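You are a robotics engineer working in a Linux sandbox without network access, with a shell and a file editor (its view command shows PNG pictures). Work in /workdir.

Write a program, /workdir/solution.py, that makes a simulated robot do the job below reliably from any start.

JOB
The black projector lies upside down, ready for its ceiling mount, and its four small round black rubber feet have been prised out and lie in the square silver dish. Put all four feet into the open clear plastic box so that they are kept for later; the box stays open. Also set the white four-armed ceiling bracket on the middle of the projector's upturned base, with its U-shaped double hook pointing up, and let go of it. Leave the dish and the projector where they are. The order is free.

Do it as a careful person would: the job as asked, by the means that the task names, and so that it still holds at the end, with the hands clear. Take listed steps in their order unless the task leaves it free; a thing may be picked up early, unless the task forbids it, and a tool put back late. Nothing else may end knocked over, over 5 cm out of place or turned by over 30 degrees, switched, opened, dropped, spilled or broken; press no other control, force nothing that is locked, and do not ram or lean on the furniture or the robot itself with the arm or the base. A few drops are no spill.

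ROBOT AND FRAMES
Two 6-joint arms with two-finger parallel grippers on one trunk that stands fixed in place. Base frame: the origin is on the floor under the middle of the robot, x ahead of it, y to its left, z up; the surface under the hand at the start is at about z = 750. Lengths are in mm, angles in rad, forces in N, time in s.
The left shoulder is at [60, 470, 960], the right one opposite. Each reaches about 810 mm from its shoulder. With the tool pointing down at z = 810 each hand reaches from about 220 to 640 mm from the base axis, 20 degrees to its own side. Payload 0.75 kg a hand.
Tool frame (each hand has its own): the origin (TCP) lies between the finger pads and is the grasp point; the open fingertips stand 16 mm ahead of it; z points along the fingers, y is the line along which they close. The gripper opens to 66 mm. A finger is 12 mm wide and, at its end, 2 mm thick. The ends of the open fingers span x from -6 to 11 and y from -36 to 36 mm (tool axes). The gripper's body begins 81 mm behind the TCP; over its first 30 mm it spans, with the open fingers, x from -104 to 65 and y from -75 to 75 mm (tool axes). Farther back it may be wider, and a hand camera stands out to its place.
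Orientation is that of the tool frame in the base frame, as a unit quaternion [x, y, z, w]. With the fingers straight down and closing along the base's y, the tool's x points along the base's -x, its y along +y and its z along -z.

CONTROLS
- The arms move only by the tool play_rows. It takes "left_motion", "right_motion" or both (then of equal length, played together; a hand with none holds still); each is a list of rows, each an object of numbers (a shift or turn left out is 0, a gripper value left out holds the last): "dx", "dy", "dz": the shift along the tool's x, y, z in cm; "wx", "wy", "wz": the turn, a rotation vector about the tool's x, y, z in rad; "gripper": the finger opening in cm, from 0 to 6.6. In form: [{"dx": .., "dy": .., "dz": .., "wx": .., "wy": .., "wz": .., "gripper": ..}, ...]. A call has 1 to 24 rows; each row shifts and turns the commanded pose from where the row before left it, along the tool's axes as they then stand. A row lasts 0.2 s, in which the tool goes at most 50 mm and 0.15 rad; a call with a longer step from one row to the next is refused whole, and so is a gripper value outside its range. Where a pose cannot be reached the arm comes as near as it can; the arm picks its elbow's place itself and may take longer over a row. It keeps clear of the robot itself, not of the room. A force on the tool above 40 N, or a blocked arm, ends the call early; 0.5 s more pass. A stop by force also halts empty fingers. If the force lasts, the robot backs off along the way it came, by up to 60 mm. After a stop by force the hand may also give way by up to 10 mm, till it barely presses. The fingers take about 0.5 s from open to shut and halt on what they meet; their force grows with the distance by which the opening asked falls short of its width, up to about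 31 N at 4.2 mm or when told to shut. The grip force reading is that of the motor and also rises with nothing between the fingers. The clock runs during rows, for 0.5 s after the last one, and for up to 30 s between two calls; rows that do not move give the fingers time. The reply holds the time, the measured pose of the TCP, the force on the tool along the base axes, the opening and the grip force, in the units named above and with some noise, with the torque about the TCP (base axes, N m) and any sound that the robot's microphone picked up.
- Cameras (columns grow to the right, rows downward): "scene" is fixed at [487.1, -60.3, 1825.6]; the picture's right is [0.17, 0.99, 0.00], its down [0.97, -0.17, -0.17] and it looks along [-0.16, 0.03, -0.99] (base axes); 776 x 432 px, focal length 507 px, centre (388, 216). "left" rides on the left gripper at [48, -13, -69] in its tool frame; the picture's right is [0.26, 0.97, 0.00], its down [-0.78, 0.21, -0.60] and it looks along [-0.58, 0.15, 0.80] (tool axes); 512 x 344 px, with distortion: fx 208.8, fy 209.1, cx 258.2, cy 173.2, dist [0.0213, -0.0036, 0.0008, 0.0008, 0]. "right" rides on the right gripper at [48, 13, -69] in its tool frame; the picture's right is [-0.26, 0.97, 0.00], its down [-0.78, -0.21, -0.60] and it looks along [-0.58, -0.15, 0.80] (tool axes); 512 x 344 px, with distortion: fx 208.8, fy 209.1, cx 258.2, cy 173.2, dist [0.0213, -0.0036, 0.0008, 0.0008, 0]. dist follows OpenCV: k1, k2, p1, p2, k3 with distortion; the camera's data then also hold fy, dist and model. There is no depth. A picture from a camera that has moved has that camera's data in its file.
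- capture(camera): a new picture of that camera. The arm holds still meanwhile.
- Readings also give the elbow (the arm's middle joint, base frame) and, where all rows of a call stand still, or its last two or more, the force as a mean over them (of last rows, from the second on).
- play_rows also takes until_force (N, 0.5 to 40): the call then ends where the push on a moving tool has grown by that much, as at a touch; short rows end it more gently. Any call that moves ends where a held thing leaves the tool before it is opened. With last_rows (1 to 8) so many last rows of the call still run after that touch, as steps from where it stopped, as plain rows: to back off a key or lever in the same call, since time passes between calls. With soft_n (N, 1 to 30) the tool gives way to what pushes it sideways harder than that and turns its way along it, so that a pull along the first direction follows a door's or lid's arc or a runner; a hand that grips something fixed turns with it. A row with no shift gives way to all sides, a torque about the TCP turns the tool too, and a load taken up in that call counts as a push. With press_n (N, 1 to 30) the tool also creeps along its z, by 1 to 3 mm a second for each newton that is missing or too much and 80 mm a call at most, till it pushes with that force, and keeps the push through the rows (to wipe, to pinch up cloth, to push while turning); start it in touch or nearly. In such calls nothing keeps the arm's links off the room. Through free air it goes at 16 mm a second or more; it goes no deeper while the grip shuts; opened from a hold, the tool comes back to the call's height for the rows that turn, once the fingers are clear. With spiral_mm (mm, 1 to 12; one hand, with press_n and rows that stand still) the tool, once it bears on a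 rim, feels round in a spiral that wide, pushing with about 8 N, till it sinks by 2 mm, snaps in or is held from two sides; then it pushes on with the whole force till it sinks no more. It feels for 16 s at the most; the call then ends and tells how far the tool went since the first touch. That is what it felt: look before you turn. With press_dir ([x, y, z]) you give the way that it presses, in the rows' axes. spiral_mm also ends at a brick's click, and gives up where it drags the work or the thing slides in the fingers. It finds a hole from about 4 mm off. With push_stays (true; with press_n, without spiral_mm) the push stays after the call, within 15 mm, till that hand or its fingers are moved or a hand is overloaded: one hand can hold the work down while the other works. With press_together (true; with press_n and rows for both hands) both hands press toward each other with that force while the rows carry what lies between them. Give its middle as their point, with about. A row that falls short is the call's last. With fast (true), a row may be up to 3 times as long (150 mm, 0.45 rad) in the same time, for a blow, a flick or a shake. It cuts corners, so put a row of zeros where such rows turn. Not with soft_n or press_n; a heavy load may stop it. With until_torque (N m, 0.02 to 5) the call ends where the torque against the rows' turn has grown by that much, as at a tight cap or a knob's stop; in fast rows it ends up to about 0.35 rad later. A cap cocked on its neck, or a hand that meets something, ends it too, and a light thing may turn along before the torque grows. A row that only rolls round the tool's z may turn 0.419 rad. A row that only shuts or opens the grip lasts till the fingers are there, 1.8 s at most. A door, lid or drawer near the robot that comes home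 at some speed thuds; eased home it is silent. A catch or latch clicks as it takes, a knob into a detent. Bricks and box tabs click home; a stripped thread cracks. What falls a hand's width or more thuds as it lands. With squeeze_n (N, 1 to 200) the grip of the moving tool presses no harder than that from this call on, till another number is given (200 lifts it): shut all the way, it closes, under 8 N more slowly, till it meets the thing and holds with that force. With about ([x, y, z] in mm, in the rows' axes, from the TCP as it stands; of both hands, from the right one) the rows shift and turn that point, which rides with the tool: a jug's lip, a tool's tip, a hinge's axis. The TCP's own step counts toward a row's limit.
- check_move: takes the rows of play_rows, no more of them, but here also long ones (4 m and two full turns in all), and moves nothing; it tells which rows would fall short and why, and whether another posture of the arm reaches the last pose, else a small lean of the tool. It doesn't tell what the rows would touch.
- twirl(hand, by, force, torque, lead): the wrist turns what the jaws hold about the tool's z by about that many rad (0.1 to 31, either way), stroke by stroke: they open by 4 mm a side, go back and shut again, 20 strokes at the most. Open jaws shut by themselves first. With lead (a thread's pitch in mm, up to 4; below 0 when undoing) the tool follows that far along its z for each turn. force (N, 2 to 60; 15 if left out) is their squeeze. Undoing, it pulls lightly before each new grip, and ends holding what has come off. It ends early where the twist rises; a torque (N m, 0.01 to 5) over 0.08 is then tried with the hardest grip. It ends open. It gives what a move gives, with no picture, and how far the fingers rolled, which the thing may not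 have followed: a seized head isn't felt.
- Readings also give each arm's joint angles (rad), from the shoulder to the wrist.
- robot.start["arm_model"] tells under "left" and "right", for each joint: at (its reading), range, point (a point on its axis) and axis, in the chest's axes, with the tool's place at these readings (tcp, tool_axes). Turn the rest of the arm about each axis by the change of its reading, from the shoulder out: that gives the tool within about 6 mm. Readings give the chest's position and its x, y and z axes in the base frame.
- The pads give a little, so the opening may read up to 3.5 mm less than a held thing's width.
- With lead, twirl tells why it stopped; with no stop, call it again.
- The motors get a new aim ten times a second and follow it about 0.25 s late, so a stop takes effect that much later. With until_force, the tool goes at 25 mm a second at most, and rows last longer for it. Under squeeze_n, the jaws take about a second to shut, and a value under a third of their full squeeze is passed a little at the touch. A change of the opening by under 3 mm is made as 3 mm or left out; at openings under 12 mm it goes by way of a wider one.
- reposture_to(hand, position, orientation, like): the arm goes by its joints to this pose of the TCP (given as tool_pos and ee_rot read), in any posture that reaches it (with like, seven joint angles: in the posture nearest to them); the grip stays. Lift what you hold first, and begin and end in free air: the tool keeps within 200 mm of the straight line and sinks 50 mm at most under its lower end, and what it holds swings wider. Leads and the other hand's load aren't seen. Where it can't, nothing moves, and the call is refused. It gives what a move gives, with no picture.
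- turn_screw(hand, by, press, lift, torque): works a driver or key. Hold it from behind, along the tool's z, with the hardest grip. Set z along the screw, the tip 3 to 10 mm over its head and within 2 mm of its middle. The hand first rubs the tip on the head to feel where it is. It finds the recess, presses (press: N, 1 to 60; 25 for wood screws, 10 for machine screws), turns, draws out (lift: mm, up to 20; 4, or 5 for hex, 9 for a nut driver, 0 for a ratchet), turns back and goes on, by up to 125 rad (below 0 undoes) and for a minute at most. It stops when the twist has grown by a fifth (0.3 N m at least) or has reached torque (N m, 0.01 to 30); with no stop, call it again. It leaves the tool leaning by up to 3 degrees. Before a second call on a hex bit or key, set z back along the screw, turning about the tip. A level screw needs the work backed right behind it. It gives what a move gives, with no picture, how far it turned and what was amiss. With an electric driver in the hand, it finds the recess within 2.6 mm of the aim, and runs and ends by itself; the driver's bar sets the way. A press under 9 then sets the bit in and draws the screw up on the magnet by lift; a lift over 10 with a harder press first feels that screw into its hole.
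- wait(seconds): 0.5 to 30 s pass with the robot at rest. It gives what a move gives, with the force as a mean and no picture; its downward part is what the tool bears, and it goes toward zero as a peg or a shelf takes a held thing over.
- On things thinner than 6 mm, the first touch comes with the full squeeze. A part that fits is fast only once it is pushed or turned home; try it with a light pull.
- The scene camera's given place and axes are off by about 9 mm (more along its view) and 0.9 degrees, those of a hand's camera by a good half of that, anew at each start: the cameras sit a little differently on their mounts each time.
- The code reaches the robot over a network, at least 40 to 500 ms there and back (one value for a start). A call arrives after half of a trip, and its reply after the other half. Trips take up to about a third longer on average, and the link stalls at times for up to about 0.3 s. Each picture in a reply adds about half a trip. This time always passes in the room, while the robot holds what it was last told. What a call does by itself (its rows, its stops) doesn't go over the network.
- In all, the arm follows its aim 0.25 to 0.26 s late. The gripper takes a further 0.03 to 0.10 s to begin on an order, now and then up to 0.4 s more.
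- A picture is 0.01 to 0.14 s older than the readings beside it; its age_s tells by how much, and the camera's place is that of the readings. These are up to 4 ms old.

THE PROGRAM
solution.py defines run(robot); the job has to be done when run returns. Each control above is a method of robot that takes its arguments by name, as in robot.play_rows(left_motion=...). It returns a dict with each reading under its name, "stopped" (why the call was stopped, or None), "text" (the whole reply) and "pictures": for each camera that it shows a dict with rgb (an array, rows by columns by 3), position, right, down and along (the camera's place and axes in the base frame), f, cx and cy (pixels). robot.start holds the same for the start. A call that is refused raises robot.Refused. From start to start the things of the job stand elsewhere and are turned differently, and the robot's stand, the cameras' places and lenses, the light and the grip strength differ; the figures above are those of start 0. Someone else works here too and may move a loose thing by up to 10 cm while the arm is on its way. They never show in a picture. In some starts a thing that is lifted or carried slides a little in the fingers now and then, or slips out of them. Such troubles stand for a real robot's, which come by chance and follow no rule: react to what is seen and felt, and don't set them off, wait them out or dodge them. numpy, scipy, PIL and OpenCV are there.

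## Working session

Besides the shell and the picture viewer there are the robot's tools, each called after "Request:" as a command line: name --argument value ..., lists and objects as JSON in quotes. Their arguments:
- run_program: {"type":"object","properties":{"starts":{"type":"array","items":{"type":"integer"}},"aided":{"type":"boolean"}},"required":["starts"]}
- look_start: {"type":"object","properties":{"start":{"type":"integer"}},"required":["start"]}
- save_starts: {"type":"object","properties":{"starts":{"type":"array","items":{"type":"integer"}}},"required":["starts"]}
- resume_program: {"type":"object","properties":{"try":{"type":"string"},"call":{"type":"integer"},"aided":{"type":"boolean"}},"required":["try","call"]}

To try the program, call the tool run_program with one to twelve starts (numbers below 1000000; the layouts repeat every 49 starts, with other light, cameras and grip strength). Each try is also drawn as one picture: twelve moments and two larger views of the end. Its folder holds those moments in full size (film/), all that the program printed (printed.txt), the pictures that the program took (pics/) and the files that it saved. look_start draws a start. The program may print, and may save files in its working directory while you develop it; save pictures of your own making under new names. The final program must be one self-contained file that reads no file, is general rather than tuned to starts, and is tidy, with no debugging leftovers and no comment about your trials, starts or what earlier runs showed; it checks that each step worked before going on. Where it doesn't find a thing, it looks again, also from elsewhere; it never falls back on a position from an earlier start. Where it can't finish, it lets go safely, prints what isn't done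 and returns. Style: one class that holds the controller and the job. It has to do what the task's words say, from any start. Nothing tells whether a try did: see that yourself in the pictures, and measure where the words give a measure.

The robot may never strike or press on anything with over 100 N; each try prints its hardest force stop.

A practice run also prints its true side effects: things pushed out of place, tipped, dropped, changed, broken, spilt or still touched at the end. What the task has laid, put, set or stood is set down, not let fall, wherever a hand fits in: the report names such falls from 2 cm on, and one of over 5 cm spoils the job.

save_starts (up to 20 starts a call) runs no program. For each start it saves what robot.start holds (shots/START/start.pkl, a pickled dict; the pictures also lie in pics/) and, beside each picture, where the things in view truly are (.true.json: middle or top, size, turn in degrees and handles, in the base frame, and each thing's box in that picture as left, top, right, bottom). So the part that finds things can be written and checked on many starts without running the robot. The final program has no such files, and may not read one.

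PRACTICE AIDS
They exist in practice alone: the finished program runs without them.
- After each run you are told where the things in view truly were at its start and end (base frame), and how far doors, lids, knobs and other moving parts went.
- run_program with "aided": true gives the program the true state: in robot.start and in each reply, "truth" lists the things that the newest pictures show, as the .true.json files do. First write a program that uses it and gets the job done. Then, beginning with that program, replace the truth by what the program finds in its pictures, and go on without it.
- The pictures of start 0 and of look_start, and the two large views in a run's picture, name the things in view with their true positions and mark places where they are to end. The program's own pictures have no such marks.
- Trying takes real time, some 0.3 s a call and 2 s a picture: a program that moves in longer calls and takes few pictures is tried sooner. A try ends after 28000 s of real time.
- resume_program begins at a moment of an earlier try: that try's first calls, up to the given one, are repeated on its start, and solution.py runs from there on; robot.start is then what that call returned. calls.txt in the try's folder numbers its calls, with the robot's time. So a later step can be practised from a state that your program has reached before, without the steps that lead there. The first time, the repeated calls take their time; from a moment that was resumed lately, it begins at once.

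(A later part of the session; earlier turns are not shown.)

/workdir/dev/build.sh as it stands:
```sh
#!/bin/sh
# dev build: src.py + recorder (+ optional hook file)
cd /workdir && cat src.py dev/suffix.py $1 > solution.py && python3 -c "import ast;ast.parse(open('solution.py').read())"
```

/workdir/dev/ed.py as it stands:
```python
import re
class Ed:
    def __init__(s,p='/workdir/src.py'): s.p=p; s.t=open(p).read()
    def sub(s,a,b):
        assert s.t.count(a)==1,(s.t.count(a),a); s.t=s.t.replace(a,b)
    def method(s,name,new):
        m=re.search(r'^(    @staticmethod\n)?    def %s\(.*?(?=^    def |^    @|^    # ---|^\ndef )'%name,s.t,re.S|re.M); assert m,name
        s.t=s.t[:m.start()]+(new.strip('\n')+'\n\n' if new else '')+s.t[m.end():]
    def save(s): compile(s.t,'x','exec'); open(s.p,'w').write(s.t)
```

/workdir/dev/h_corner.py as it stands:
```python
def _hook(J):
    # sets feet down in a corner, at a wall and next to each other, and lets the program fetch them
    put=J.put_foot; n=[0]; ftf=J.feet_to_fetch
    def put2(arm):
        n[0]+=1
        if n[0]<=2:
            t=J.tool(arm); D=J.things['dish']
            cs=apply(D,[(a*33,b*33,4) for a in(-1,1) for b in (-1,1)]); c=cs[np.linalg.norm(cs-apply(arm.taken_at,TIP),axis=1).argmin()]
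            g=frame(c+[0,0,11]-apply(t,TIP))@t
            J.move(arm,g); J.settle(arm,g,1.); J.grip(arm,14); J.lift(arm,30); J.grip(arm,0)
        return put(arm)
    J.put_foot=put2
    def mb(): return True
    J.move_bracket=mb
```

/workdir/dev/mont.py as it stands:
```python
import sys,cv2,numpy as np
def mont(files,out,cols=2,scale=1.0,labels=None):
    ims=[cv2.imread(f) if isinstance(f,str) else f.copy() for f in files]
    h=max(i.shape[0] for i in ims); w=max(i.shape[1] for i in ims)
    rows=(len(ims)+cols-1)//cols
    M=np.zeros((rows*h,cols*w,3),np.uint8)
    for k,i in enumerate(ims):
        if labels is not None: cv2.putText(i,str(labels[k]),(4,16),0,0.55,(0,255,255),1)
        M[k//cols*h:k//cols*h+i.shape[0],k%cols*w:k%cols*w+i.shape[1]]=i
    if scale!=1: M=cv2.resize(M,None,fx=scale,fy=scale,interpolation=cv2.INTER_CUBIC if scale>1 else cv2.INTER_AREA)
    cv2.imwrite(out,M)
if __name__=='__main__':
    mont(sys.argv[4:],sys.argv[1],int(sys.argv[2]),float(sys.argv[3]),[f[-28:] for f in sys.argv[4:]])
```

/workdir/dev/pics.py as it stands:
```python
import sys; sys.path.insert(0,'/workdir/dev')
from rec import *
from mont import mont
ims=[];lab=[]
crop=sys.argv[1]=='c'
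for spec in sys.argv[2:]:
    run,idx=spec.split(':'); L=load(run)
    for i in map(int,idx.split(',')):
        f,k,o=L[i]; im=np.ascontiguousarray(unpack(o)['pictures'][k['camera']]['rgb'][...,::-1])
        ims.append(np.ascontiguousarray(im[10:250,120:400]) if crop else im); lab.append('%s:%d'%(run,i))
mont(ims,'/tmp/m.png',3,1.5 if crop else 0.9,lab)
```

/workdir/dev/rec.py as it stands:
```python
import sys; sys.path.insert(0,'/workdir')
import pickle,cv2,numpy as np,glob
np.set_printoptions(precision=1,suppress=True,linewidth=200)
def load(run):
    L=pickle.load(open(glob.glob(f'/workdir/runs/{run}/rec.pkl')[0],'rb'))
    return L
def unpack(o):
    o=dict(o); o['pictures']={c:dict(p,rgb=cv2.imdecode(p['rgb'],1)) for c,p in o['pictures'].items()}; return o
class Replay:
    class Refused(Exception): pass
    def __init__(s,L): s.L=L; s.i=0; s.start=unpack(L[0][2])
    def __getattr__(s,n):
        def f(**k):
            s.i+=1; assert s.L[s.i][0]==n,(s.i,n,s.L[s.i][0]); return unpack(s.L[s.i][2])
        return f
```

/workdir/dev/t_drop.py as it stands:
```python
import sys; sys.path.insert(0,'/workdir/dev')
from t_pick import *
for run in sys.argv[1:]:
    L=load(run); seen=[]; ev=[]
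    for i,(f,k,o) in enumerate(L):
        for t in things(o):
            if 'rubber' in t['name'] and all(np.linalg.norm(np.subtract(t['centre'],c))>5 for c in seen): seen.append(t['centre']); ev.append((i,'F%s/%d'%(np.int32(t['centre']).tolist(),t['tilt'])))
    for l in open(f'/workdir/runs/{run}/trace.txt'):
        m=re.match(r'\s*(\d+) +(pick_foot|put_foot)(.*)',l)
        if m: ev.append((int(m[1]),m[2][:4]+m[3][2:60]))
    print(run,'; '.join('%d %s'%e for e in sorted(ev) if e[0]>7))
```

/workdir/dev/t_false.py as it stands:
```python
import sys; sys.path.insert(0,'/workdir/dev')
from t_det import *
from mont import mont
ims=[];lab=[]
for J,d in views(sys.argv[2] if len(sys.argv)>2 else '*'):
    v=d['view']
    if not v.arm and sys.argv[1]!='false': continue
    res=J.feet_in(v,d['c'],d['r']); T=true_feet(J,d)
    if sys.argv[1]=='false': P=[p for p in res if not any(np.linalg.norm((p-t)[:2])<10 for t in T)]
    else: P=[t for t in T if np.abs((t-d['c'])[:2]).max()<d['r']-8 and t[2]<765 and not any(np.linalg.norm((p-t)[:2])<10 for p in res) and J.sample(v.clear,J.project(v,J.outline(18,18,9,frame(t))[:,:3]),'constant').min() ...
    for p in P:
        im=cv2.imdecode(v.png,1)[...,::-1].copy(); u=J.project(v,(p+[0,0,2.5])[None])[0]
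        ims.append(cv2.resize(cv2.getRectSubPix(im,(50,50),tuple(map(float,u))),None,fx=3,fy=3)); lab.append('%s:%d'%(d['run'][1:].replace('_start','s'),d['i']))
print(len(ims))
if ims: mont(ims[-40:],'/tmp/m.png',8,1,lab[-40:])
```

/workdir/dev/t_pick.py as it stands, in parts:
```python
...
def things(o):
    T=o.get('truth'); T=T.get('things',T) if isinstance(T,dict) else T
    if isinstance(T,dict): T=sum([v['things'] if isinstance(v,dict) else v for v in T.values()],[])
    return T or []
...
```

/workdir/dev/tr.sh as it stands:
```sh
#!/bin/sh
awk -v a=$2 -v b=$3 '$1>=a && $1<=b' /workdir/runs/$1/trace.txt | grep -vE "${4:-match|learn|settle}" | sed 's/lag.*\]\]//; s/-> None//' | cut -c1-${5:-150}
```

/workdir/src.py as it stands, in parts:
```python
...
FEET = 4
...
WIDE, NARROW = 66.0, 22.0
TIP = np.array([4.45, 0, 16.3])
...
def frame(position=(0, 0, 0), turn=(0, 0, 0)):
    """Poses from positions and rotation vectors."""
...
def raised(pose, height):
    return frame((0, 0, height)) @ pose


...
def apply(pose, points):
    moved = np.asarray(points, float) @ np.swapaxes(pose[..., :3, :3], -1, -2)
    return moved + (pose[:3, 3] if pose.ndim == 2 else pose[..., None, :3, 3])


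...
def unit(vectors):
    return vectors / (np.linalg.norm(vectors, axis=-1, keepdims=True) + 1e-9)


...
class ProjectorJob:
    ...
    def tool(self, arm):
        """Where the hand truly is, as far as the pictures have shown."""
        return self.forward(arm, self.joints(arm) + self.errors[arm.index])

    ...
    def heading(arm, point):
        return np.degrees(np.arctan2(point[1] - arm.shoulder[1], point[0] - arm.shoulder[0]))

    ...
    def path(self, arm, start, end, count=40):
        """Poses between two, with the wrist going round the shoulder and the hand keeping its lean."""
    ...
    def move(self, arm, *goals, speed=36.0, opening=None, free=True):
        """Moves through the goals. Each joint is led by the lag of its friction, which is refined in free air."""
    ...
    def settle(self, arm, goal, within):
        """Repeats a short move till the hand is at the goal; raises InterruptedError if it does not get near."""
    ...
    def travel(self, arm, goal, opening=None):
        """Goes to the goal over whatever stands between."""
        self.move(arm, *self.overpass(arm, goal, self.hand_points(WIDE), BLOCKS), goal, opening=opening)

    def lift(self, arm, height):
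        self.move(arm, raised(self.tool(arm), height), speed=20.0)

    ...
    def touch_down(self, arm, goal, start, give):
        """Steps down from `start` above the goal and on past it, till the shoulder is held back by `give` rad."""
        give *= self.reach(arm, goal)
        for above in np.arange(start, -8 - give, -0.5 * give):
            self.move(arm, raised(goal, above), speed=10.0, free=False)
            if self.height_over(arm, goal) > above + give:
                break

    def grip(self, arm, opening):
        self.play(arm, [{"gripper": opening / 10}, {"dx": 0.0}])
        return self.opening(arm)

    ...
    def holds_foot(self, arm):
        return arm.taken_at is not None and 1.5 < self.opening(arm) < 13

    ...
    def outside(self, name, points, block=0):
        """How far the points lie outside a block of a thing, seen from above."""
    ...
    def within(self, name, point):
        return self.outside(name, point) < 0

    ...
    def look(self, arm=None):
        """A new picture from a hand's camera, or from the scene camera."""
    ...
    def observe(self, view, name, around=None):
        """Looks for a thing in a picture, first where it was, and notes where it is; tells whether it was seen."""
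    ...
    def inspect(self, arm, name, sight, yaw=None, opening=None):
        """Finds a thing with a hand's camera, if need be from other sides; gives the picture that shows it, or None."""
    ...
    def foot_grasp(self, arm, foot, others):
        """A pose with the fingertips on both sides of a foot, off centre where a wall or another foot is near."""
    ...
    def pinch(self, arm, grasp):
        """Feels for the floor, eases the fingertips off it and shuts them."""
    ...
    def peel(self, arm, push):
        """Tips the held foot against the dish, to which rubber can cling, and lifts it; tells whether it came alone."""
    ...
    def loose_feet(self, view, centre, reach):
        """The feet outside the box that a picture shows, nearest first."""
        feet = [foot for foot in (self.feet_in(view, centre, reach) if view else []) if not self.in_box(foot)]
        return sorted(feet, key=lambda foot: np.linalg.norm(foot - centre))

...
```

```bash
cd /workdir && export OMP_NUM_THREADS=1 && python3 dev/t_false.py false '02[47]_start[57][45]' && cp /tmp/m.png /tmp/m1.png
```

```text
4
```

View /tmp/m1.png

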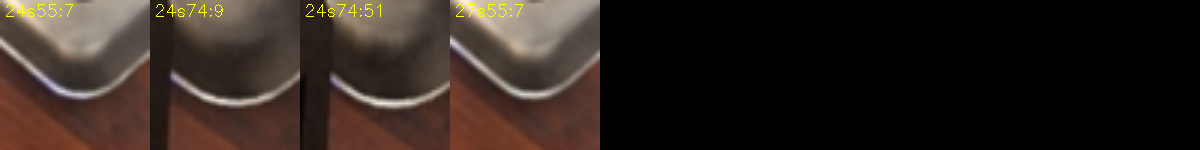

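```bash
cd /workdir && export OMP_NUM_THREADS=1 && python3 - <<'E'
import sys; sys.path.insert(0,'dev')
from ed import Ed
e=Ed()
e.sub('-5 < self.outside("dish", place) < 0','-7 < self.outside("dish", place) < 0')
e.sub("def foot_grasp(self, arm, foot, others):","def foot_grasp(self, arm, foot):")
e.sub('''        for other in others:
            room = np.minimum(room, np.linalg.norm(tips - other, axis=-1) - 5)
''','''        for other in self.feet_seen:
            if other is not foot:
                room = np.minimum(room, np.linalg.norm(tips - other, axis=-1) - 5)
''')
e.sub("np.abs(x) + np.abs(y) / 2","np.abs(x) / 3 + np.abs(y) / 4")
e.method('pick_foot','''
    def pick_foot(self, arm, foot):
        """Comes down over a foot till a close look finds it under the fingers; tells whether it was then lifted."""
        for _ in range(3):
            grasp = self.foot_grasp(arm, foot)
            if grasp is None:
                return False
            above = frame(foot - apply(grasp, TIP) + [0, 0, 22]) @ grasp
            self.travel(arm, above, NARROW)
            self.settle(arm, above, 4.0)
            view = self.look(arm)
            if self.within("dish", foot):
                self.observe(view, "dish")
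            feet = self.loose_feet(view, foot, 110)
            if not feet:
                return False
            aimed, foot = foot, feet[0]
            if np.linalg.norm(foot - aimed) < 8:
                self.pinch(arm, frame(foot - aimed) @ grasp, foot)
                return any(self.holds_foot(arm) and self.peel(arm, push) for push in (2, 4, 6))
        return False
''')
e.sub('''    def pinch(self, arm, grasp):
        """Feels for the floor, eases the fingertips off it and shuts them."""
        self.settle(arm, raised(grasp, 10), 1.6)
''','''    def pinch(self, arm, grasp, foot):
        """Feels for the floor, eases the fingertips off it and shuts them. Next to a wall they slide down it first."""
        self.settle(arm, raised(grasp, 10), 1.6)
        aside = apply(np.linalg.inv(grasp), foot)[1]
        if abs(aside) > 2:
            self.move(arm, raised(grasp, 3), speed=10.0, free=False)
            grasp = grasp @ frame((0, -aside, 0))
''')
e.sub('''        return sorted(feet, key=lambda foot: np.linalg.norm(foot - centre))
''','''        self.feet_seen = sorted(feet, key=lambda foot: np.linalg.norm(foot - centre))
        return self.feet_seen
''')
e.sub("        self.tried_spots = []\n","        self.feet_seen = []\n        self.tried_spots = []\n")
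e.sub("self.foot_grasp(arm, foot, []) is None","self.foot_grasp(arm, foot) is None")
e.sub('''            for place in [middle, *self.loose_feet(self.scene, middle, 350)[:5], dish, box, *round_about]:
''','''            specks = [foot for foot in self.loose_feet(self.scene, middle, 350) if not self.within("dish", foot)]
            for place in [middle, *specks[:5], dish, box, *round_about]:
''')
e.sub('''        if self.feet_in_box < FEET:
            view = self.inspect(arm, "dish", (-10, 0, 100), opening=WIDE)
            yield from self.loose_feet(view, self.things["dish"][:3, 3], 60)
''','''        for turn in (0, -80) if self.feet_in_box < FEET else ():
            view = self.inspect(arm, "dish", (-10, 0, 100), self.heading(arm, self.things["dish"][:3, 3]) + turn, WIDE)
            yield from self.loose_feet(view, self.things["dish"][:3, 3], 60)
''')
e.sub("def inspect(self, arm, name, sight, yaw=None, opening=None)","def inspect(self, arm, name, sight, yaw, opening=None)")
e.sub("turn + (self.heading(arm, point) if yaw is None else yaw)","yaw + turn")
e.save()
E
grep -n "self.inspect(" src.py; sh dev/build.sh dev/h_corner.py
```

```text
878:            view = self.inspect(arm, "box", (-10, 0, 50), self.box_yaw(arm))
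900:            view = self.inspect(arm, "box", (0, 0, 70), self.box_yaw(arm) + turn, WIDE)
917:            view = self.inspect(arm, "dish", (-10, 0, 100), self.heading(arm, self.things["dish"][:3, 3]) + turn, WIDE)
1029:        if not self.inspect(arm, "bracket", (-60, 0, 150), yaw_of(planned @ leg.hold @ DOWN), WIDE):
```

Request:
run_program --starts '[55,61,72]' --aided true

```text
start 55: the program ran to its end; ended at 385 s after 224 calls; force stops 0; side effects: none; picture: runs/029_start55/film.png
truly, at the start (base frame, mm): food box middle [301.0, -346.0, 780.0], turned -108.0 degrees; rubber foot middle [348.0, -32.0, 756.0], turned -90.0 degrees; rubber foot middle [348.0, -68.0, 756.0], turned -90.0 degrees; ceiling bracket middle [560.0, -150.0, 775.0], turned -90.0 degrees; projector middle [419.0, 410.0, 810.0], turned -49.0 degrees; screw dish middle [330.0, -50.0, 756.0], turned -90.0 degrees; lens cap middle [357.0, 246.0, 822.0], turned -49.0 degrees; focus ring middle [364.0, 252.0, 822.0], turned to 20.0 degrees (shut 0.0, open 120.0); tilt foot middle [358.0, 335.0, 857.0], turned -49.0 degrees; first bracket arm middle [481.0, -135.0, 767.0], slid to 0.0 (shut -46.0, open 24.0); bracket yoke middle [560.0, -150.0, 792.0], turned to 0.0 degrees (shut 0.0, open 360.0); fourth arm pivot middle [563.0, -211.0, 774.0], turned to -0.0 degrees (shut -60.0, open 40.0); second bracket arm middle [544.0, -67.0, 767.0], slid to -0.0 (shut -48.0, open 22.0); fourth bracket arm middle [576.0, -233.0, 767.0], slid to 0.0 (shut -48.0, open 22.0); third arm pivot middle [618.0, -153.0, 774.0], turned to -0.0 degrees (shut -60.0, open 40.0); third bracket arm middle [629.0, -159.0, 767.0], slid to -0.0 (shut -34.0, open 36.0)
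truly, at the end (base frame, mm): food box middle [301.0, -346.0, 780.0], turned -108.0 degrees; rubber foot middle [364.0, -10.0, 757.0], turned -110.0 degrees; rubber foot middle [309.0, -322.0, 757.0], turned -161.0 degrees; ceiling bracket middle [560.0, -150.0, 775.0], turned -90.0 degrees; projector middle [419.0, 410.0, 810.0], turned -49.0 degrees; screw dish middle [333.0, -44.0, 756.0], turned -90.0 degrees; dust filter middle [348.0, 536.0, 817.0], turned -49.0 degrees; lid middle [380.0, -600.0, 763.0], turned -90.0 degrees; tilt foot middle [358.0, 335.0, 857.0], turned -49.0 degrees
truly, parts that move: focus ring turns from 0 (shut) to 120 (open) degrees: 20 at the start, 20 to 20 on the way, 20 at the end; first bracket arm slides from -46 (shut) to 24 (open) mm: 0 at the start, 0 to 0 on the way, 0 at the end; bracket yoke turns from 0 (shut) to 360 (open) degrees: 0 at the start, 0 to 0 on the way, 0 at the end; fourth arm pivot turns from -60 (shut) to 40 (open) degrees: -0 at the start, -0 to -0 on the way, -0 at the end; second bracket arm slides from -48 (shut) to 22 (open) mm: -0 at the start, -0 to -0 on the way, -0 at the end; fourth bracket arm slides from -48 (shut) to 22 (open) mm: 0 at the start, 0 to 0 on the way, 0 at the end; third arm pivot turns from -60 (shut) to 40 (open) degrees: -0 at the start, -0 to -0 on the way, -0 at the end; third bracket arm slides from -34 (shut) to 36 (open) mm: -0 at the start, -0 to -0 on the way, -0 at the end
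Not done: only 2 of 4 rubber feet were seen in the box.
Not done: the bracket was not seen on the middle of the projector.
calls 225 seated False cpu 18 feet 2

start 61: the program ran to its end; ended at 254 s after 140 calls; force stops 0; side effects: none; picture: runs/029_start61/film.png
truly, at the start (base frame, mm): rubber foot middle [312.0, -32.0, 756.0], turned -90.0 degrees; food box middle [389.0, -231.0, 780.0], turned 65.0 degrees; rubber foot middle [312.0, -68.0, 756.0], turned -90.0 degrees; rubber foot middle [348.0, -32.0, 756.0], turned -90.0 degrees; rubber foot middle [348.0, -68.0, 756.0], turned -90.0 degrees; ceiling bracket middle [560.0, -150.0, 775.0], turned -90.0 degrees; projector middle [480.0, 218.0, 810.0], turned -115.0 degrees; screw dish middle [330.0, -50.0, 756.0], turned -90.0 degrees; first bracket arm middle [481.0, -135.0, 767.0], slid to 0.0 (shut -46.0, open 24.0); first arm pivot middle [502.0, -147.0, 774.0], turned to 0.0 degrees (shut -60.0, open 40.0); bracket yoke middle [560.0, -150.0, 792.0], turned to 0.0 degrees (shut 0.0, open 360.0); focus ring middle [314.0, 205.0, 822.0], turned to 20.0 degrees (shut 0.0, open 120.0); fourth arm pivot middle [563.0, -211.0, 774.0], turned to -0.0 degrees (shut -60.0, open 40.0); lens cap middle [305.0, 209.0, 822.0], turned -115.0 degrees; second arm pivot middle [557.0, -90.0, 774.0], turned to 0.0 degrees (shut -60.0, open 40.0); tilt foot middle [387.0, 244.0, 857.0], turned -115.0 degrees
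truly, at the end (base frame, mm): rubber foot middle [372.0, -257.0, 757.0], turned -158.0 degrees; food box middle [389.0, -231.0, 780.0], turned 65.0 degrees; rubber foot middle [399.0, -206.0, 757.0], turned -160.0 degrees; rubber foot middle [384.0, -220.0, 756.0], turned 80.0 degrees; rubber foot middle [388.0, -241.0, 757.0], turned 177.0 degrees; ceiling bracket middle [560.0, -150.0, 775.0], turned -90.0 degrees; projector middle [480.0, 218.0, 810.0], turned -115.0 degrees; screw dish middle [344.0, -50.0, 756.0], turned -93.0 degrees; lid middle [380.0, -600.0, 763.0], turned -90.0 degrees; tilt foot middle [387.0, 244.0, 857.0], turned -115.0 degrees
truly, parts that move: first bracket arm slides from -46 (shut) to 24 (open) mm: 0 at the start, 0 to 0 on the way, 0 at the end; first arm pivot turns from -60 (shut) to 40 (open) degrees: 0 at the start, 0 to 0 on the way, 0 at the end; bracket yoke turns from 0 (shut) to 360 (open) degrees: 0 at the start, 0 to 0 on the way, 0 at the end; focus ring turns from 0 (shut) to 120 (open) degrees: 20 at the start, 20 to 20 on the way, 20 at the end; fourth arm pivot turns from -60 (shut) to 40 (open) degrees: -0 at the start, -0 to -0 on the way, -0 at the end; second arm pivot turns from -60 (shut) to 40 (open) degrees: 0 at the start, 0 to 0 on the way, 0 at the end; second bracket arm slides from -48 (shut) to 22 (open) mm: -0 at the start, -0 to -0 on the way, -0 at the end; fourth bracket arm slides from -48 (shut) to 22 (open) mm: 0 at the start, 0 to 0 on the way, 0 at the end
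Not done: the bracket was not seen on the middle of the projector.
calls 141 seated False cpu 8 feet 4

start 72: the program ran to its end; ended at 440 s after 239 calls; force stops 0; side effects: none; picture: runs/029_start72/film.png
truly, at the start (base frame, mm): rubber foot middle [312.0, -32.0, 756.0], turned -90.0 degrees; food box middle [317.0, -318.0, 780.0], turned -16.0 degrees; rubber foot middle [312.0, -68.0, 756.0], turned -90.0 degrees; rubber foot middle [348.0, -32.0, 756.0], turned -90.0 degrees; rubber foot middle [348.0, -68.0, 756.0], turned -90.0 degrees; ceiling bracket middle [560.0, -150.0, 775.0], turned -90.0 degrees; projector middle [417.0, 328.0, 810.0], turned -61.0 degrees; screw dish middle [330.0, -50.0, 756.0], turned -90.0 degrees; lens cap middle [320.0, 182.0, 822.0], turned -61.0 degrees; focus ring middle [329.0, 186.0, 822.0], turned to 20.0 degrees (shut 0.0, open 120.0); tilt foot middle [340.0, 268.0, 857.0], turned -61.0 degrees; first bracket arm middle [481.0, -135.0, 767.0], slid to 0.0 (shut -46.0, open 24.0); first arm pivot middle [502.0, -147.0, 774.0], turned to 0.0 degrees (shut -60.0, open 40.0); bracket yoke middle [560.0, -150.0, 792.0], turned to 0.0 degrees (shut 0.0, open 360.0); fourth arm pivot middle [563.0, -211.0, 774.0], turned to -0.0 degrees (shut -60.0, open 40.0); fourth bracket arm middle [576.0, -233.0, 767.0], slid to 0.0 (shut -48.0, open 22.0)
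truly, at the end (base frame, mm): rubber foot middle [304.0, -17.0, 757.0], turned -112.0 degrees; food box middle [317.0, -318.0, 780.0], turned -16.0 degrees; rubber foot middle [338.0, -334.0, 757.0], turned -33.0 degrees; rubber foot middle [368.0, -22.0, 757.0], turned -108.0 degrees; rubber foot middle [359.0, -82.0, 756.0], turned 177.0 degrees; ceiling bracket middle [560.0, -150.0, 775.0], turned -90.0 degrees; projector middle [417.0, 328.0, 810.0], turned -61.0 degrees; screw dish middle [333.0, -52.0, 756.0], turned -92.0 degrees; dust filter middle [374.0, 467.0, 817.0], turned -61.0 degrees; lid middle [380.0, -600.0, 763.0], turned -90.0 degrees; tilt foot middle [340.0, 268.0, 857.0], turned -61.0 degrees
truly, parts that move: focus ring turns from 0 (shut) to 120 (open) degrees: 20 at the start, 20 to 20 on the way, 20 at the end; first bracket arm slides from -46 (shut) to 24 (open) mm: 0 at the start, 0 to 0 on the way, 0 at the end; first arm pivot turns from -60 (shut) to 40 (open) degrees: 0 at the start, 0 to 0 on the way, 0 at the end; bracket yoke turns from 0 (shut) to 360 (open) degrees: 0 at the start, 0 to 0 on the way, 0 at the end; fourth arm pivot turns from -60 (shut) to 40 (open) degrees: -0 at the start, -0 to -0 on the way, -0 at the end; fourth bracket arm slides from -48 (shut) to 22 (open) mm: 0 at the start, 0 to 0 on the way, 0 at the end; second bracket arm slides from -48 (shut) to 22 (open) mm: -0 at the start, -0 to -0 on the way, -0 at the end; third arm pivot turns from -60 (shut) to 40 (open) degrees: -0 at the start, -0 to -0 on the way, -0 at the end
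Not done: only 1 of 4 rubber feet were seen in the box.
Not done: the bracket was not seen on the middle of the projector.
calls 240 seated False cpu 25 feet 1
```

```bash
cd /workdir && export OMP_NUM_THREADS=1 && cat > dev/td.sh <<'E'
python3 /workdir/dev/t_drop.py $@ | sed 's/[0-9]* F\[[^]]*, \(7[6-9][0-9]\|8[0-9][0-9]\)\]\/[0-9]*; //g; s/, 75[0-9]\(.0\)\?//g; s/) -> / /g'
E
sh dev/td.sh 029_start55 029_start61 029_start72; for s in 55 72; do sh dev/tr.sh 029_start$s 75 140 'xx' | grep -A7 "pinch" | grep -vE "settle|match|learn|touch_down|^--" | sed 's/  */ /g' | head -26; echo; done
```

```text
029_start55 8 pick, [356.7, -38.2] True; 23 F[363, -16]/0; 26 put_ False; 32 pick, [317.9, -33.4] True; 45 F[297, -16]/0; 48 put_ False; 54 pick, [354.1, -69.3] True; 63 F[350, -63]/10; 66 put_ True; 76 pick, [318.7, -67.5] True; 85 F[314, -63]/9; 88 put_ True; 98 pick, [368.6, -16.0] False; 102 pick, [368.6, -15.7] False; 106 pick, [369.1, -15.6] False; 110 pick, [303.2, -16.1] False; 114 pick, [304.2, -19.1] False; 125 pick, [304.7, -19.0] False; 157 pick, [369.9, -14.2] False; 164 F[365, -11]/13; 171 pick, [369.4, -12.2] False; 175 pick, [369.2, -12.6] False; 179 pick, [303.4, -14.4] False; 183 pick, [303.1, -14.1] False; 187 pick, [304.3, -16.6] False; 190 F[299, -11]/0
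029_start61 8 pick, [350.9, -39.4] True; 14 F[318, -71]/0; 14 F[319, -35]/0; 14 F[354, -73]/0; 20 F[358, -24]/180; 23 put_ False; 29 pick, [354.8, -80.4] True; 35 F[357, -68]/9; 40 F[374, -86]/0; 43 put_ False; 49 pick, [321.0, -81.0] True; 53 F[323, -69]/0; 53 F[324, -33]/0; 59 put_ True; 64 F[397, -212]/1; 69 pick, [322.3, -44.5] True; 81 put_ True; 91 pick, [360.8, -33.4] False; 95 F[331, -36]/0; 95 pick, [373.9, -94.0] True; 103 F[360, -33]/178; 107 put_ True; 112 F[384, -220]/178; 113 F[399, -206]/0; 117 pick, [327.8, -49.3] True; 127 F[334, -31]/9; 130 put_ True; 136 F[372, -257]/0
029_start72 8 pick, [351.8, -39.5] True; 22 F[366, -20]/52; 25 put_ False; 31 pick, [316.1, -40.2] True; 45 F[355, -78]/180; 49 F[299, -17]/0; 52 F[351, -61]/0; 52 put_ False; 58 pick, [356.3, -67.5] True; 61 F[356, -83]/180; 61 F[367, -25]/27; 69 put_ True; 79 pick, [306.7, -24.2] False; 85 pick, [307.1, -23.0] False; 91 pick, [306.7, -22.9] False; 95 pick, [374.2, -29.2] False; 121 pick, [373.8, -29.8] False; 125 pick, [314.1, -25.9] False; 129 pick, [313.7, -26.5] False; 133 pick, [313.7, -26.6] False; 148 pick, [383.2, -32.3] False; 154 pick, [383.0, -29.6] False; 158 pick, [382.0, -32.3] False; 162 pick, [373.8, -97.7] False; 166 pick, [369.1, -96.4] False; 170 pick, [310.1, -21.1] False; 174 pick, [311.3, -21.2] False; 178 pick, [310.7, -21.9] False; 182 pick, [363.6, -89.8] False; 190 F[304, -16]/0; 200 pick, [376.8, -29.0] False; 204 pick, [377.0, -28.3] False; 208 pick, [378.2, -28.0] False; 234 pick, [366.3, -88.6] False
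 78 pinch(R, <321.2 -63.6 770.3 y57.3 t0.0>, [318.8, -67.4, 754.0]) 
 78 move(R, <321.2 -63.6 780.3 y57.3 t0.0>) err [1.1, -0.5, -0.4] rot 0.2 g 22.3
 79 move(R, <321.2 -63.6 770.8 y57.3 t0.0>) err [1.1, 0.1, 0.4] rot 0.2 g 22.3
 80 move(R, <321.2 -63.6 769.4 y57.3 t0.0>) err [1.3, 0.4, 1.9] rot 0.3 g 22.3
 81 move(R, <321.2 -63.6 767.9 y57.3 t0.0>) err [1.6, 0.8, 3.3] rot 0.4 g 22.3
 82 move(R, <321.2 -63.6 772.1 y57.3 t0.0>) err [0.2, -0.6, 0.6] rot 0.1 g 22.3
116 pinch(R, <311.5 -20.9 770.3 y-8.4 t0.0>, [305.7, -16.0, 754.0]) 
116 move(R, <311.5 -20.9 780.3 y-8.4 t0.0>) err [-1.1, 0.8, 0.2] rot 0.1 g 21.8
117 move(R, <311.5 -20.9 773.3 y-8.4 t0.0>) err [-0.7, 2.8, 5.7] rot 0.6 g 21.4
118 move(R, <310.9 -24.8 770.8 y-8.4 t0.0>) err [0.6, 7.3, 8.2] rot 1.4 g 21.8
119 move(R, <310.9 -24.8 779.8 y-8.4 t0.0>) err [-0.3, -0.5, -0.4] rot 0.1 g 21.8
120 grip(R, 0) -> 0.0

137 pinch(R, <383.7 -35.4 770.3 y3.6 t0.0>, [381.0, -31.6, 754.0]) 
137 move(R, <383.7 -35.4 780.3 y3.6 t0.0>) err [-0.5, -0.9, -0.9] rot 0.3 g 22.4
138 move(R, <383.7 -35.4 773.3 y3.6 t0.0>) err [2.0, 1.0, 5.2] rot 0.5 g 22.4
139 move(R, <383.9 -39.4 770.8 y3.6 t0.0>) err [1.6, 5.6, 8.0] rot 1.3 g 21.7
140 move(R, <383.9 -39.4 779.7 y3.6 t0.0>) err [0.4, 0.3, 2.6] rot 0.2 g 22.4
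```

```bash
cd /workdir && export OMP_NUM_THREADS=1 && sh dev/tr.sh 029_start55 98 100 | grep feet_in; sh dev/tr.sh 029_start72 79 97 | grep feet_in; python3 dev/pics.py c 029_start55:99,111,115 029_start72:80,82,96,126,163,167
```

```text
 98  feet_in(viewR, [337.1, -48.9, 750.0], 60) -> ([368.6, -16.0, 754.0], [302.6, -17.0, 754.0])
100   feet_in(viewR, [368.6, -16.0, 754.0], 110) -> ()
 79  feet_in(viewR, [335.8, -57.5, 750.0], 60) -> ([374.6, -30.1, 754.0], [306.7, -24.2, 754.0])
 81   feet_in(viewR, [306.7, -24.2, 754.0], 110) -> ([375.1, -29.8, 754.0])
 83   feet_in(viewR, [375.1, -29.8, 754.0], 110) -> ()
 85  feet_in(viewR, [336.3, -56.9, 750.0], 60) -> ([307.1, -23.0, 754.0])
 87   feet_in(viewR, [307.1, -23.0, 754.0], 110) -> ([375.1, -29.6, 754.0])
 89   feet_in(viewR, [375.1, -29.6, 754.0], 110) -> ()
 91  feet_in(viewR, [336.4, -56.7, 750.0], 60) -> ([375.1, -29.3, 754.0], [306.7, -22.9, 754.0])
 93   feet_in(viewR, [306.7, -22.9, 754.0], 110) -> ()
 95  feet_in(viewR, [336.4, -56.5, 750.0], 60) -> ([374.2, -29.2, 754.0], [306.8, -22.8, 754.0])
 97   feet_in(viewR, [374.2, -29.2, 754.0], 110) -> ()
```

View /tmp/m.png

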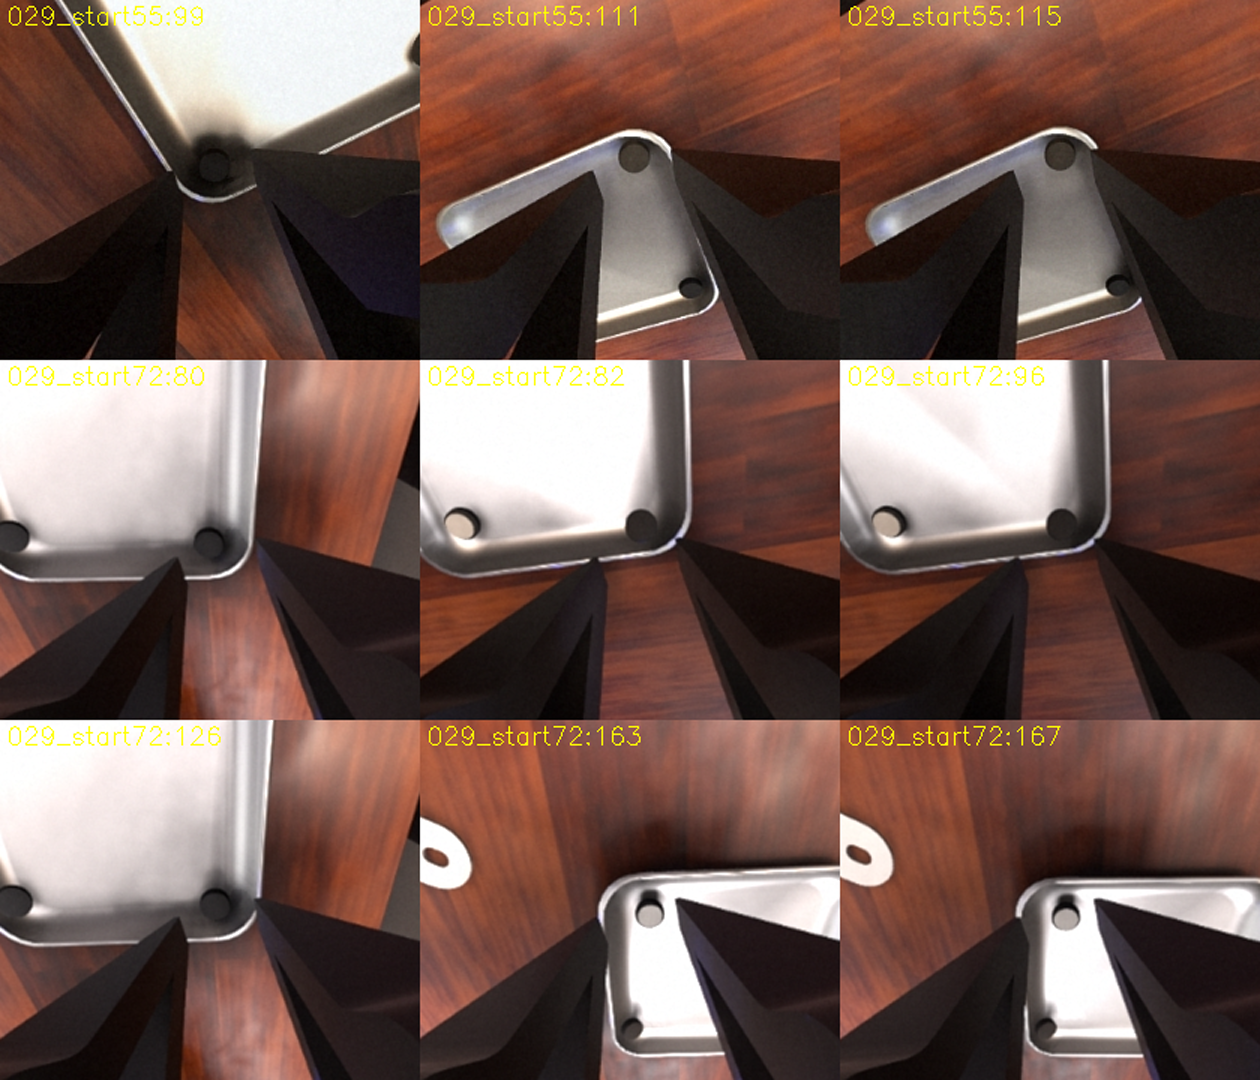

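```bash
cd /workdir && export OMP_NUM_THREADS=1 && python3 - <<'E'
import sys; sys.path.insert(0,'dev')
from ed import Ed
e=Ed()
e.sub('''    def pinch(self, arm, grasp, foot):
        """Feels for the floor, eases the fingertips off it and shuts them. Next to a wall they slide down it first."""
        self.settle(arm, raised(grasp, 10), 1.6)
        aside = apply(np.linalg.inv(grasp), foot)[1]
        if abs(aside) > 2:
            self.move(arm, raised(grasp, 3), speed=10.0, free=False)
            grasp = grasp @ frame((0, -aside, 0))
''','''    def cornered(self, foot):
        return self.within("dish", foot) and np.abs(apply(np.linalg.inv(self.things["dish"]), foot)[:2]).min() > 29.5

    def rake(self, arm, top):
        """Draws a foot out of a corner of the dish, with the shut fingertips on its top."""
        inward = unit((self.things["dish"][:3, 3] - apply(top, TIP)) * [1, 1, 0])
        top = frame(3 * inward) @ top
        self.grip(arm, 0)
        self.settle(arm, raised(top, 10), 1.6)
        self.touch_down(arm, top, 0.5, 0.004)
        self.move(arm, raised(frame(14 * inward) @ self.tool(arm), -2.5), speed=4.0, free=False)
        self.lift(arm, 30)

    def pinch(self, arm, grasp):
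        """Feels for the floor, eases the fingertips off it and shuts them."""
        self.settle(arm, raised(grasp, 10), 1.6)
''')
e.method('pick_foot','''
    def pick_foot(self, arm, foot):
        """Comes down over a foot till a close look finds it under the fingers; tells whether it was then lifted."""
        for _ in range(3):
            grasp = self.foot_grasp(arm, foot)
            if grasp is None:
                return False
            above = frame(foot - apply(grasp, TIP) + [0, 0, 22]) @ grasp
            self.travel(arm, above, NARROW)
            self.settle(arm, above, 4.0)
            aimed, foot = foot, self.look_closely(arm, foot)
            if foot is None:
                return False
            if np.linalg.norm(foot - aimed) < 8:
                if self.cornered(foot):
                    self.rake(arm, frame(foot - aimed) @ raised(above, -17))
                else:
                    self.pinch(arm, frame(foot - aimed) @ grasp)
                break
        return any(self.holds_foot(arm) and self.peel(arm, push) for push in (2, 4, 6))

    def look_closely(self, arm, foot):
        """The foot nearest to where one was seen, or None. By the dish's wall, the hand's reflection can hide it."""
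        view = self.look(arm)
        on_dish = apply(np.linalg.inv(self.things["dish"]), foot)
        in_dish = self.within("dish", foot) and self.observe(view, "dish")
        if in_dish:
            foot = apply(self.things["dish"], on_dish)
        feet = self.loose_feet(view, foot, 110)
        if in_dish and self.outside("dish", foot) > -16 and all(np.linalg.norm(foot - other) > 8 for other in feet):
            return foot
        return feet[0] if feet else None
''')
e.save()
E
cat > dev/h_corner.py <<'E'
def _hook(J):
    # sets a foot down in a corner, and lets the program fetch that one first
    put=J.put_foot; n=[0]; lf=J.loose_feet
    def put2(arm):
        n[0]+=1
        if n[0]<=1:
            t=J.tool(arm); D=J.things['dish']
            cs=apply(D,[(a*33,b*33,4) for a in(-1,1) for b in (-1,1)]); c=cs[np.linalg.norm(cs-apply(arm.taken_at,TIP),axis=1).argmin()]
            g=frame(c+[0,0,11]-apply(t,TIP))@t
            J.move(arm,g); J.settle(arm,g,1.); J.grip(arm,14); J.lift(arm,30); J.grip(arm,0)
        return put(arm)
    J.put_foot=put2
    J.loose_feet=lambda v,c,r: lf(v,c,r)[::-1] if r==60 and n[0] else lf(v,c,r)
    J.repeat=lambda step,times,rp=J.repeat: rp(step,5) if times==16 else None
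E
sh dev/build.sh dev/h_corner.py
```

```text
(no output)
```

Request:
run_program --starts '[55,61,72]' --aided true

```text
start 55: the program ran to its end; ended at 210 s after 118 calls; force stops 0; side effects: none; picture: runs/030_start55/film.png
truly, at the start (base frame, mm): food box middle [301.0, -346.0, 780.0], turned -108.0 degrees; rubber foot middle [348.0, -32.0, 756.0], turned -90.0 degrees; rubber foot middle [348.0, -68.0, 756.0], turned -90.0 degrees; ceiling bracket middle [560.0, -150.0, 775.0], turned -90.0 degrees; projector middle [419.0, 410.0, 810.0], turned -49.0 degrees; screw dish middle [330.0, -50.0, 756.0], turned -90.0 degrees; lens cap middle [357.0, 246.0, 822.0], turned -49.0 degrees; focus ring middle [364.0, 252.0, 822.0], turned to 20.0 degrees (shut 0.0, open 120.0); tilt foot middle [358.0, 335.0, 857.0], turned -49.0 degrees; first bracket arm middle [481.0, -135.0, 767.0], slid to 0.0 (shut -46.0, open 24.0); bracket yoke middle [560.0, -150.0, 792.0], turned to 0.0 degrees (shut 0.0, open 360.0); fourth arm pivot middle [563.0, -211.0, 774.0], turned to -0.0 degrees (shut -60.0, open 40.0); second bracket arm middle [544.0, -67.0, 767.0], slid to -0.0 (shut -48.0, open 22.0); fourth bracket arm middle [576.0, -233.0, 767.0], slid to 0.0 (shut -48.0, open 22.0); third arm pivot middle [618.0, -153.0, 774.0], turned to -0.0 degrees (shut -60.0, open 40.0); third bracket arm middle [629.0, -159.0, 767.0], slid to -0.0 (shut -34.0, open 36.0)
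truly, at the end (base frame, mm): food box middle [301.0, -346.0, 780.0], turned -108.0 degrees; rubber foot middle [312.0, -323.0, 757.0], turned -173.0 degrees; rubber foot middle [298.0, -335.0, 757.0], turned -161.0 degrees; ceiling bracket middle [560.0, -150.0, 775.0], turned -90.0 degrees; projector middle [419.0, 410.0, 810.0], turned -49.0 degrees; screw dish middle [330.0, -48.0, 756.0], turned -90.0 degrees; dust filter middle [348.0, 536.0, 817.0], turned -49.0 degrees; lid middle [380.0, -600.0, 763.0], turned -90.0 degrees; tilt foot middle [358.0, 335.0, 857.0], turned -49.0 degrees
truly, parts that move: focus ring turns from 0 (shut) to 120 (open) degrees: 20 at the start, 20 to 20 on the way, 20 at the end; first bracket arm slides from -46 (shut) to 24 (open) mm: 0 at the start, 0 to 0 on the way, 0 at the end; bracket yoke turns from 0 (shut) to 360 (open) degrees: 0 at the start, 0 to 0 on the way, 0 at the end; fourth arm pivot turns from -60 (shut) to 40 (open) degrees: -0 at the start, -0 to -0 on the way, -0 at the end; second bracket arm slides from -48 (shut) to 22 (open) mm: -0 at the start, -0 to -0 on the way, -0 at the end; fourth bracket arm slides from -48 (shut) to 22 (open) mm: 0 at the start, 0 to 0 on the way, 0 at the end; third arm pivot turns from -60 (shut) to 40 (open) degrees: -0 at the start, -0 to -0 on the way, -0 at the end; third bracket arm slides from -34 (shut) to 36 (open) mm: -0 at the start, -0 to -0 on the way, -0 at the end
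Not done: the bracket was not seen on the middle of the projector.
calls 119 seated False cpu 9 feet 4

start 61: the program ran to its end; ended at 198 s after 108 calls; force stops 0; side effects: none; picture: runs/030_start61/film.png
truly, at the start (base frame, mm): rubber foot middle [312.0, -32.0, 756.0], turned -90.0 degrees; food box middle [389.0, -231.0, 780.0], turned 65.0 degrees; rubber foot middle [312.0, -68.0, 756.0], turned -90.0 degrees; rubber foot middle [348.0, -32.0, 756.0], turned -90.0 degrees; rubber foot middle [348.0, -68.0, 756.0], turned -90.0 degrees; ceiling bracket middle [560.0, -150.0, 775.0], turned -90.0 degrees; projector middle [480.0, 218.0, 810.0], turned -115.0 degrees; screw dish middle [330.0, -50.0, 756.0], turned -90.0 degrees; first bracket arm middle [481.0, -135.0, 767.0], slid to 0.0 (shut -46.0, open 24.0); first arm pivot middle [502.0, -147.0, 774.0], turned to 0.0 degrees (shut -60.0, open 40.0); bracket yoke middle [560.0, -150.0, 792.0], turned to 0.0 degrees (shut 0.0, open 360.0); focus ring middle [314.0, 205.0, 822.0], turned to 20.0 degrees (shut 0.0, open 120.0); fourth arm pivot middle [563.0, -211.0, 774.0], turned to -0.0 degrees (shut -60.0, open 40.0); lens cap middle [305.0, 209.0, 822.0], turned -115.0 degrees; second arm pivot middle [557.0, -90.0, 774.0], turned to 0.0 degrees (shut -60.0, open 40.0); tilt foot middle [387.0, 244.0, 857.0], turned -115.0 degrees
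truly, at the end (base frame, mm): rubber foot middle [372.0, -249.0, 757.0], turned -164.0 degrees; food box middle [389.0, -231.0, 780.0], turned 65.0 degrees; rubber foot middle [400.0, -209.0, 757.0], turned -163.0 degrees; rubber foot middle [359.0, -22.0, 756.0], turned 79.0 degrees; rubber foot middle [386.0, -221.0, 757.0], turned -169.0 degrees; ceiling bracket middle [560.0, -150.0, 775.0], turned -90.0 degrees; projector middle [480.0, 218.0, 810.0], turned -115.0 degrees; screw dish middle [330.0, -50.0, 756.0], turned -90.0 degrees; lid middle [380.0, -600.0, 763.0], turned -90.0 degrees; tilt foot middle [387.0, 244.0, 857.0], turned -115.0 degrees
truly, parts that move: first bracket arm slides from -46 (shut) to 24 (open) mm: 0 at the start, 0 to 0 on the way, 0 at the end; first arm pivot turns from -60 (shut) to 40 (open) degrees: 0 at the start, 0 to 0 on the way, 0 at the end; bracket yoke turns from 0 (shut) to 360 (open) degrees: 0 at the start, 0 to 0 on the way, 0 at the end; focus ring turns from 0 (shut) to 120 (open) degrees: 20 at the start, 20 to 20 on the way, 20 at the end; fourth arm pivot turns from -60 (shut) to 40 (open) degrees: -0 at the start, -0 to -0 on the way, -0 at the end; second arm pivot turns from -60 (shut) to 40 (open) degrees: 0 at the start, 0 to 0 on the way, 0 at the end; second bracket arm slides from -48 (shut) to 22 (open) mm: -0 at the start, -0 to -0 on the way, -0 at the end; fourth bracket arm slides from -48 (shut) to 22 (open) mm: 0 at the start, 0 to 0 on the way, 0 at the end
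Not done: only 3 of 4 rubber feet were seen in the box.
Not done: the bracket was not seen on the middle of the projector.
calls 109 seated False cpu 8 feet 3

start 72: the program ran to its end; ended at 189 s after 105 calls; force stops 0; side effects: none; picture: runs/030_start72/film.png
truly, at the start (base frame, mm): rubber foot middle [312.0, -32.0, 756.0], turned -90.0 degrees; food box middle [317.0, -318.0, 780.0], turned -16.0 degrees; rubber foot middle [312.0, -68.0, 756.0], turned -90.0 degrees; rubber foot middle [348.0, -32.0, 756.0], turned -90.0 degrees; rubber foot middle [348.0, -68.0, 756.0], turned -90.0 degrees; ceiling bracket middle [560.0, -150.0, 775.0], turned -90.0 degrees; projector middle [417.0, 328.0, 810.0], turned -61.0 degrees; screw dish middle [330.0, -50.0, 756.0], turned -90.0 degrees; lens cap middle [320.0, 182.0, 822.0], turned -61.0 degrees; focus ring middle [329.0, 186.0, 822.0], turned to 20.0 degrees (shut 0.0, open 120.0); tilt foot middle [340.0, 268.0, 857.0], turned -61.0 degrees; first bracket arm middle [481.0, -135.0, 767.0], slid to 0.0 (shut -46.0, open 24.0); first arm pivot middle [502.0, -147.0, 774.0], turned to 0.0 degrees (shut -60.0, open 40.0); bracket yoke middle [560.0, -150.0, 792.0], turned to 0.0 degrees (shut 0.0, open 360.0); fourth arm pivot middle [563.0, -211.0, 774.0], turned to -0.0 degrees (shut -60.0, open 40.0); fourth bracket arm middle [576.0, -233.0, 767.0], slid to 0.0 (shut -48.0, open 22.0)
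truly, at the end (base frame, mm): rubber foot middle [310.0, -33.0, 756.0], turned -90.0 degrees; food box middle [317.0, -318.0, 780.0], turned -16.0 degrees; rubber foot middle [338.0, -331.0, 757.0], turned -63.0 degrees; rubber foot middle [362.0, -19.0, 757.0], turned -110.0 degrees; rubber foot middle [346.0, -69.0, 756.0], turned -90.0 degrees; ceiling bracket middle [560.0, -150.0, 775.0], turned -90.0 degrees; projector middle [417.0, 328.0, 810.0], turned -61.0 degrees; screw dish middle [328.0, -51.0, 756.0], turned -90.0 degrees; dust filter middle [374.0, 467.0, 817.0], turned -61.0 degrees; lid middle [380.0, -600.0, 763.0], turned -90.0 degrees; tilt foot middle [340.0, 268.0, 857.0], turned -61.0 degrees
truly, parts that move: focus ring turns from 0 (shut) to 120 (open) degrees: 20 at the start, 20 to 20 on the way, 20 at the end; first bracket arm slides from -46 (shut) to 24 (open) mm: 0 at the start, 0 to 0 on the way, 0 at the end; first arm pivot turns from -60 (shut) to 40 (open) degrees: 0 at the start, 0 to 0 on the way, 0 at the end; bracket yoke turns from 0 (shut) to 360 (open) degrees: 0 at the start, 0 to 0 on the way, 0 at the end; fourth arm pivot turns from -60 (shut) to 40 (open) degrees: -0 at the start, -0 to -0 on the way, -0 at the end; fourth bracket arm slides from -48 (shut) to 22 (open) mm: 0 at the start, 0 to 0 on the way, 0 at the end; second bracket arm slides from -48 (shut) to 22 (open) mm: -0 at the start, -0 to -0 on the way, -0 at the end; third arm pivot turns from -60 (shut) to 40 (open) degrees: -0 at the start, -0 to -0 on the way, -0 at the end
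Not done: only 1 of 4 rubber feet were seen in the box.
Not done: the bracket was not seen on the middle of the projector.
calls 106 seated False cpu 9 feet 1
```

```bash
cd /workdir && export OMP_NUM_THREADS=1; sh dev/td.sh 030_start55 030_start61 030_start72; for s in 55 61 72; do grep "feet_in.*, 60)" runs/030_start$s/trace.txt | sed 's/, 75[04].0//g' | cut -c1-150; done
```

```text
030_start55 8 pick, [356.0, -38.1] True; 21 F[361, -18]/0; 24 put_ False; 30 F[339, -39]/0; 30 pick, [365.3, -18.6] True; 44 put_ True; 54 pick, [316.5, -70.4] True; 66 put_ True; 76 pick, [353.2, -69.2] True; 88 put_ True; 98 pick, [316.2, -33.3] True; 107 F[313, -27]/10; 110 put_ True; 115 F[302, -354, 761]/0
030_start61 8 pick, [350.8, -39.5] True; 24 F[359, -23]/180; 27 put_ False; 33 pick, [358.6, -30.6] False; 41 pick, [313.7, -74.2] True; 53 put_ True; 63 pick, [313.7, -37.8] True; 74 put_ True; 84 pick, [350.1, -74.2] True; 100 put_ True; 105 F[386, -221]/1
030_start72 8 pick, [352.1, -38.9] True; 22 F[364, -18]/0; 25 put_ False; 31 pick, [368.2, -24.8] False; 45 pick, [369.5, -24.1] False; 64 pick, [368.3, -24.7] False; 84 pick, [315.7, -74.1] True; 96 put_ True; 102 F[338, -331, 762]/0
  8  feet_in(viewR, [337.8, -55.2], 60) -> ([355.5, -74.3], [356.0, -38.1], [319.3, -73.8], [319.8, -37.6])
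 30  feet_in(viewR, [334.9, -52.0], 60) -> ([316.2, -34.5], [352.9, -70.6], [316.7, -70.6], [365.3, -18.6])
 54  feet_in(viewR, [334.7, -51.7], 60) -> ([316.0, -34.2], [316.5, -70.4], [352.7, -69.9])
 76  feet_in(viewR, [335.2, -51.0], 60) -> ([316.5, -33.5], [353.2, -69.2])
 98  feet_in(viewR, [334.9, -50.8], 60) -> ([316.2, -33.3])
  8  feet_in(viewR, [332.8, -56.9], 60) -> ([350.8, -39.5], [350.8, -75.7], [314.6, -39.0], [314.6, -75.2])
 33  feet_in(viewR, [328.4, -60.0], 60) -> ([358.6, -30.6], [346.3, -78.6], [309.7, -78.1], [310.2, -41.9])
 41  feet_in(viewR, [332.5, -55.5], 60) -> ([349.9, -74.2], [314.2, -38.0], [313.7, -74.2])
 63  feet_in(viewR, [332.4, -55.3], 60) -> ([349.9, -74.0], [313.7, -37.8])
 84  feet_in(viewR, [332.6, -55.5], 60) -> ([350.1, -74.2])
  8  feet_in(viewR, [334.6, -55.4], 60) -> ([352.1, -75.1], [352.1, -38.9], [316.5, -38.4], [316.0, -74.6])
 31  feet_in(viewR, [334.8, -55.1], 60) -> ([316.1, -37.7], [352.3, -73.9], [316.1, -73.4], [368.2, -24.8])
 45  feet_in(viewR, [336.3, -54.5], 60) -> ([353.7, -73.2], [317.5, -37.0], [317.5, -73.2], [369.5, -24.1])
 64  feet_in(viewR, [334.5, -55.0], 60) -> ([316.3, -37.6], [352.0, -73.7], [315.8, -73.7], [368.3, -24.7])
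 84  feet_in(viewR, [334.5, -55.4], 60) -> ([351.9, -74.1], [316.2, -37.9], [315.7, -74.1], [368.3, -24.5])
```

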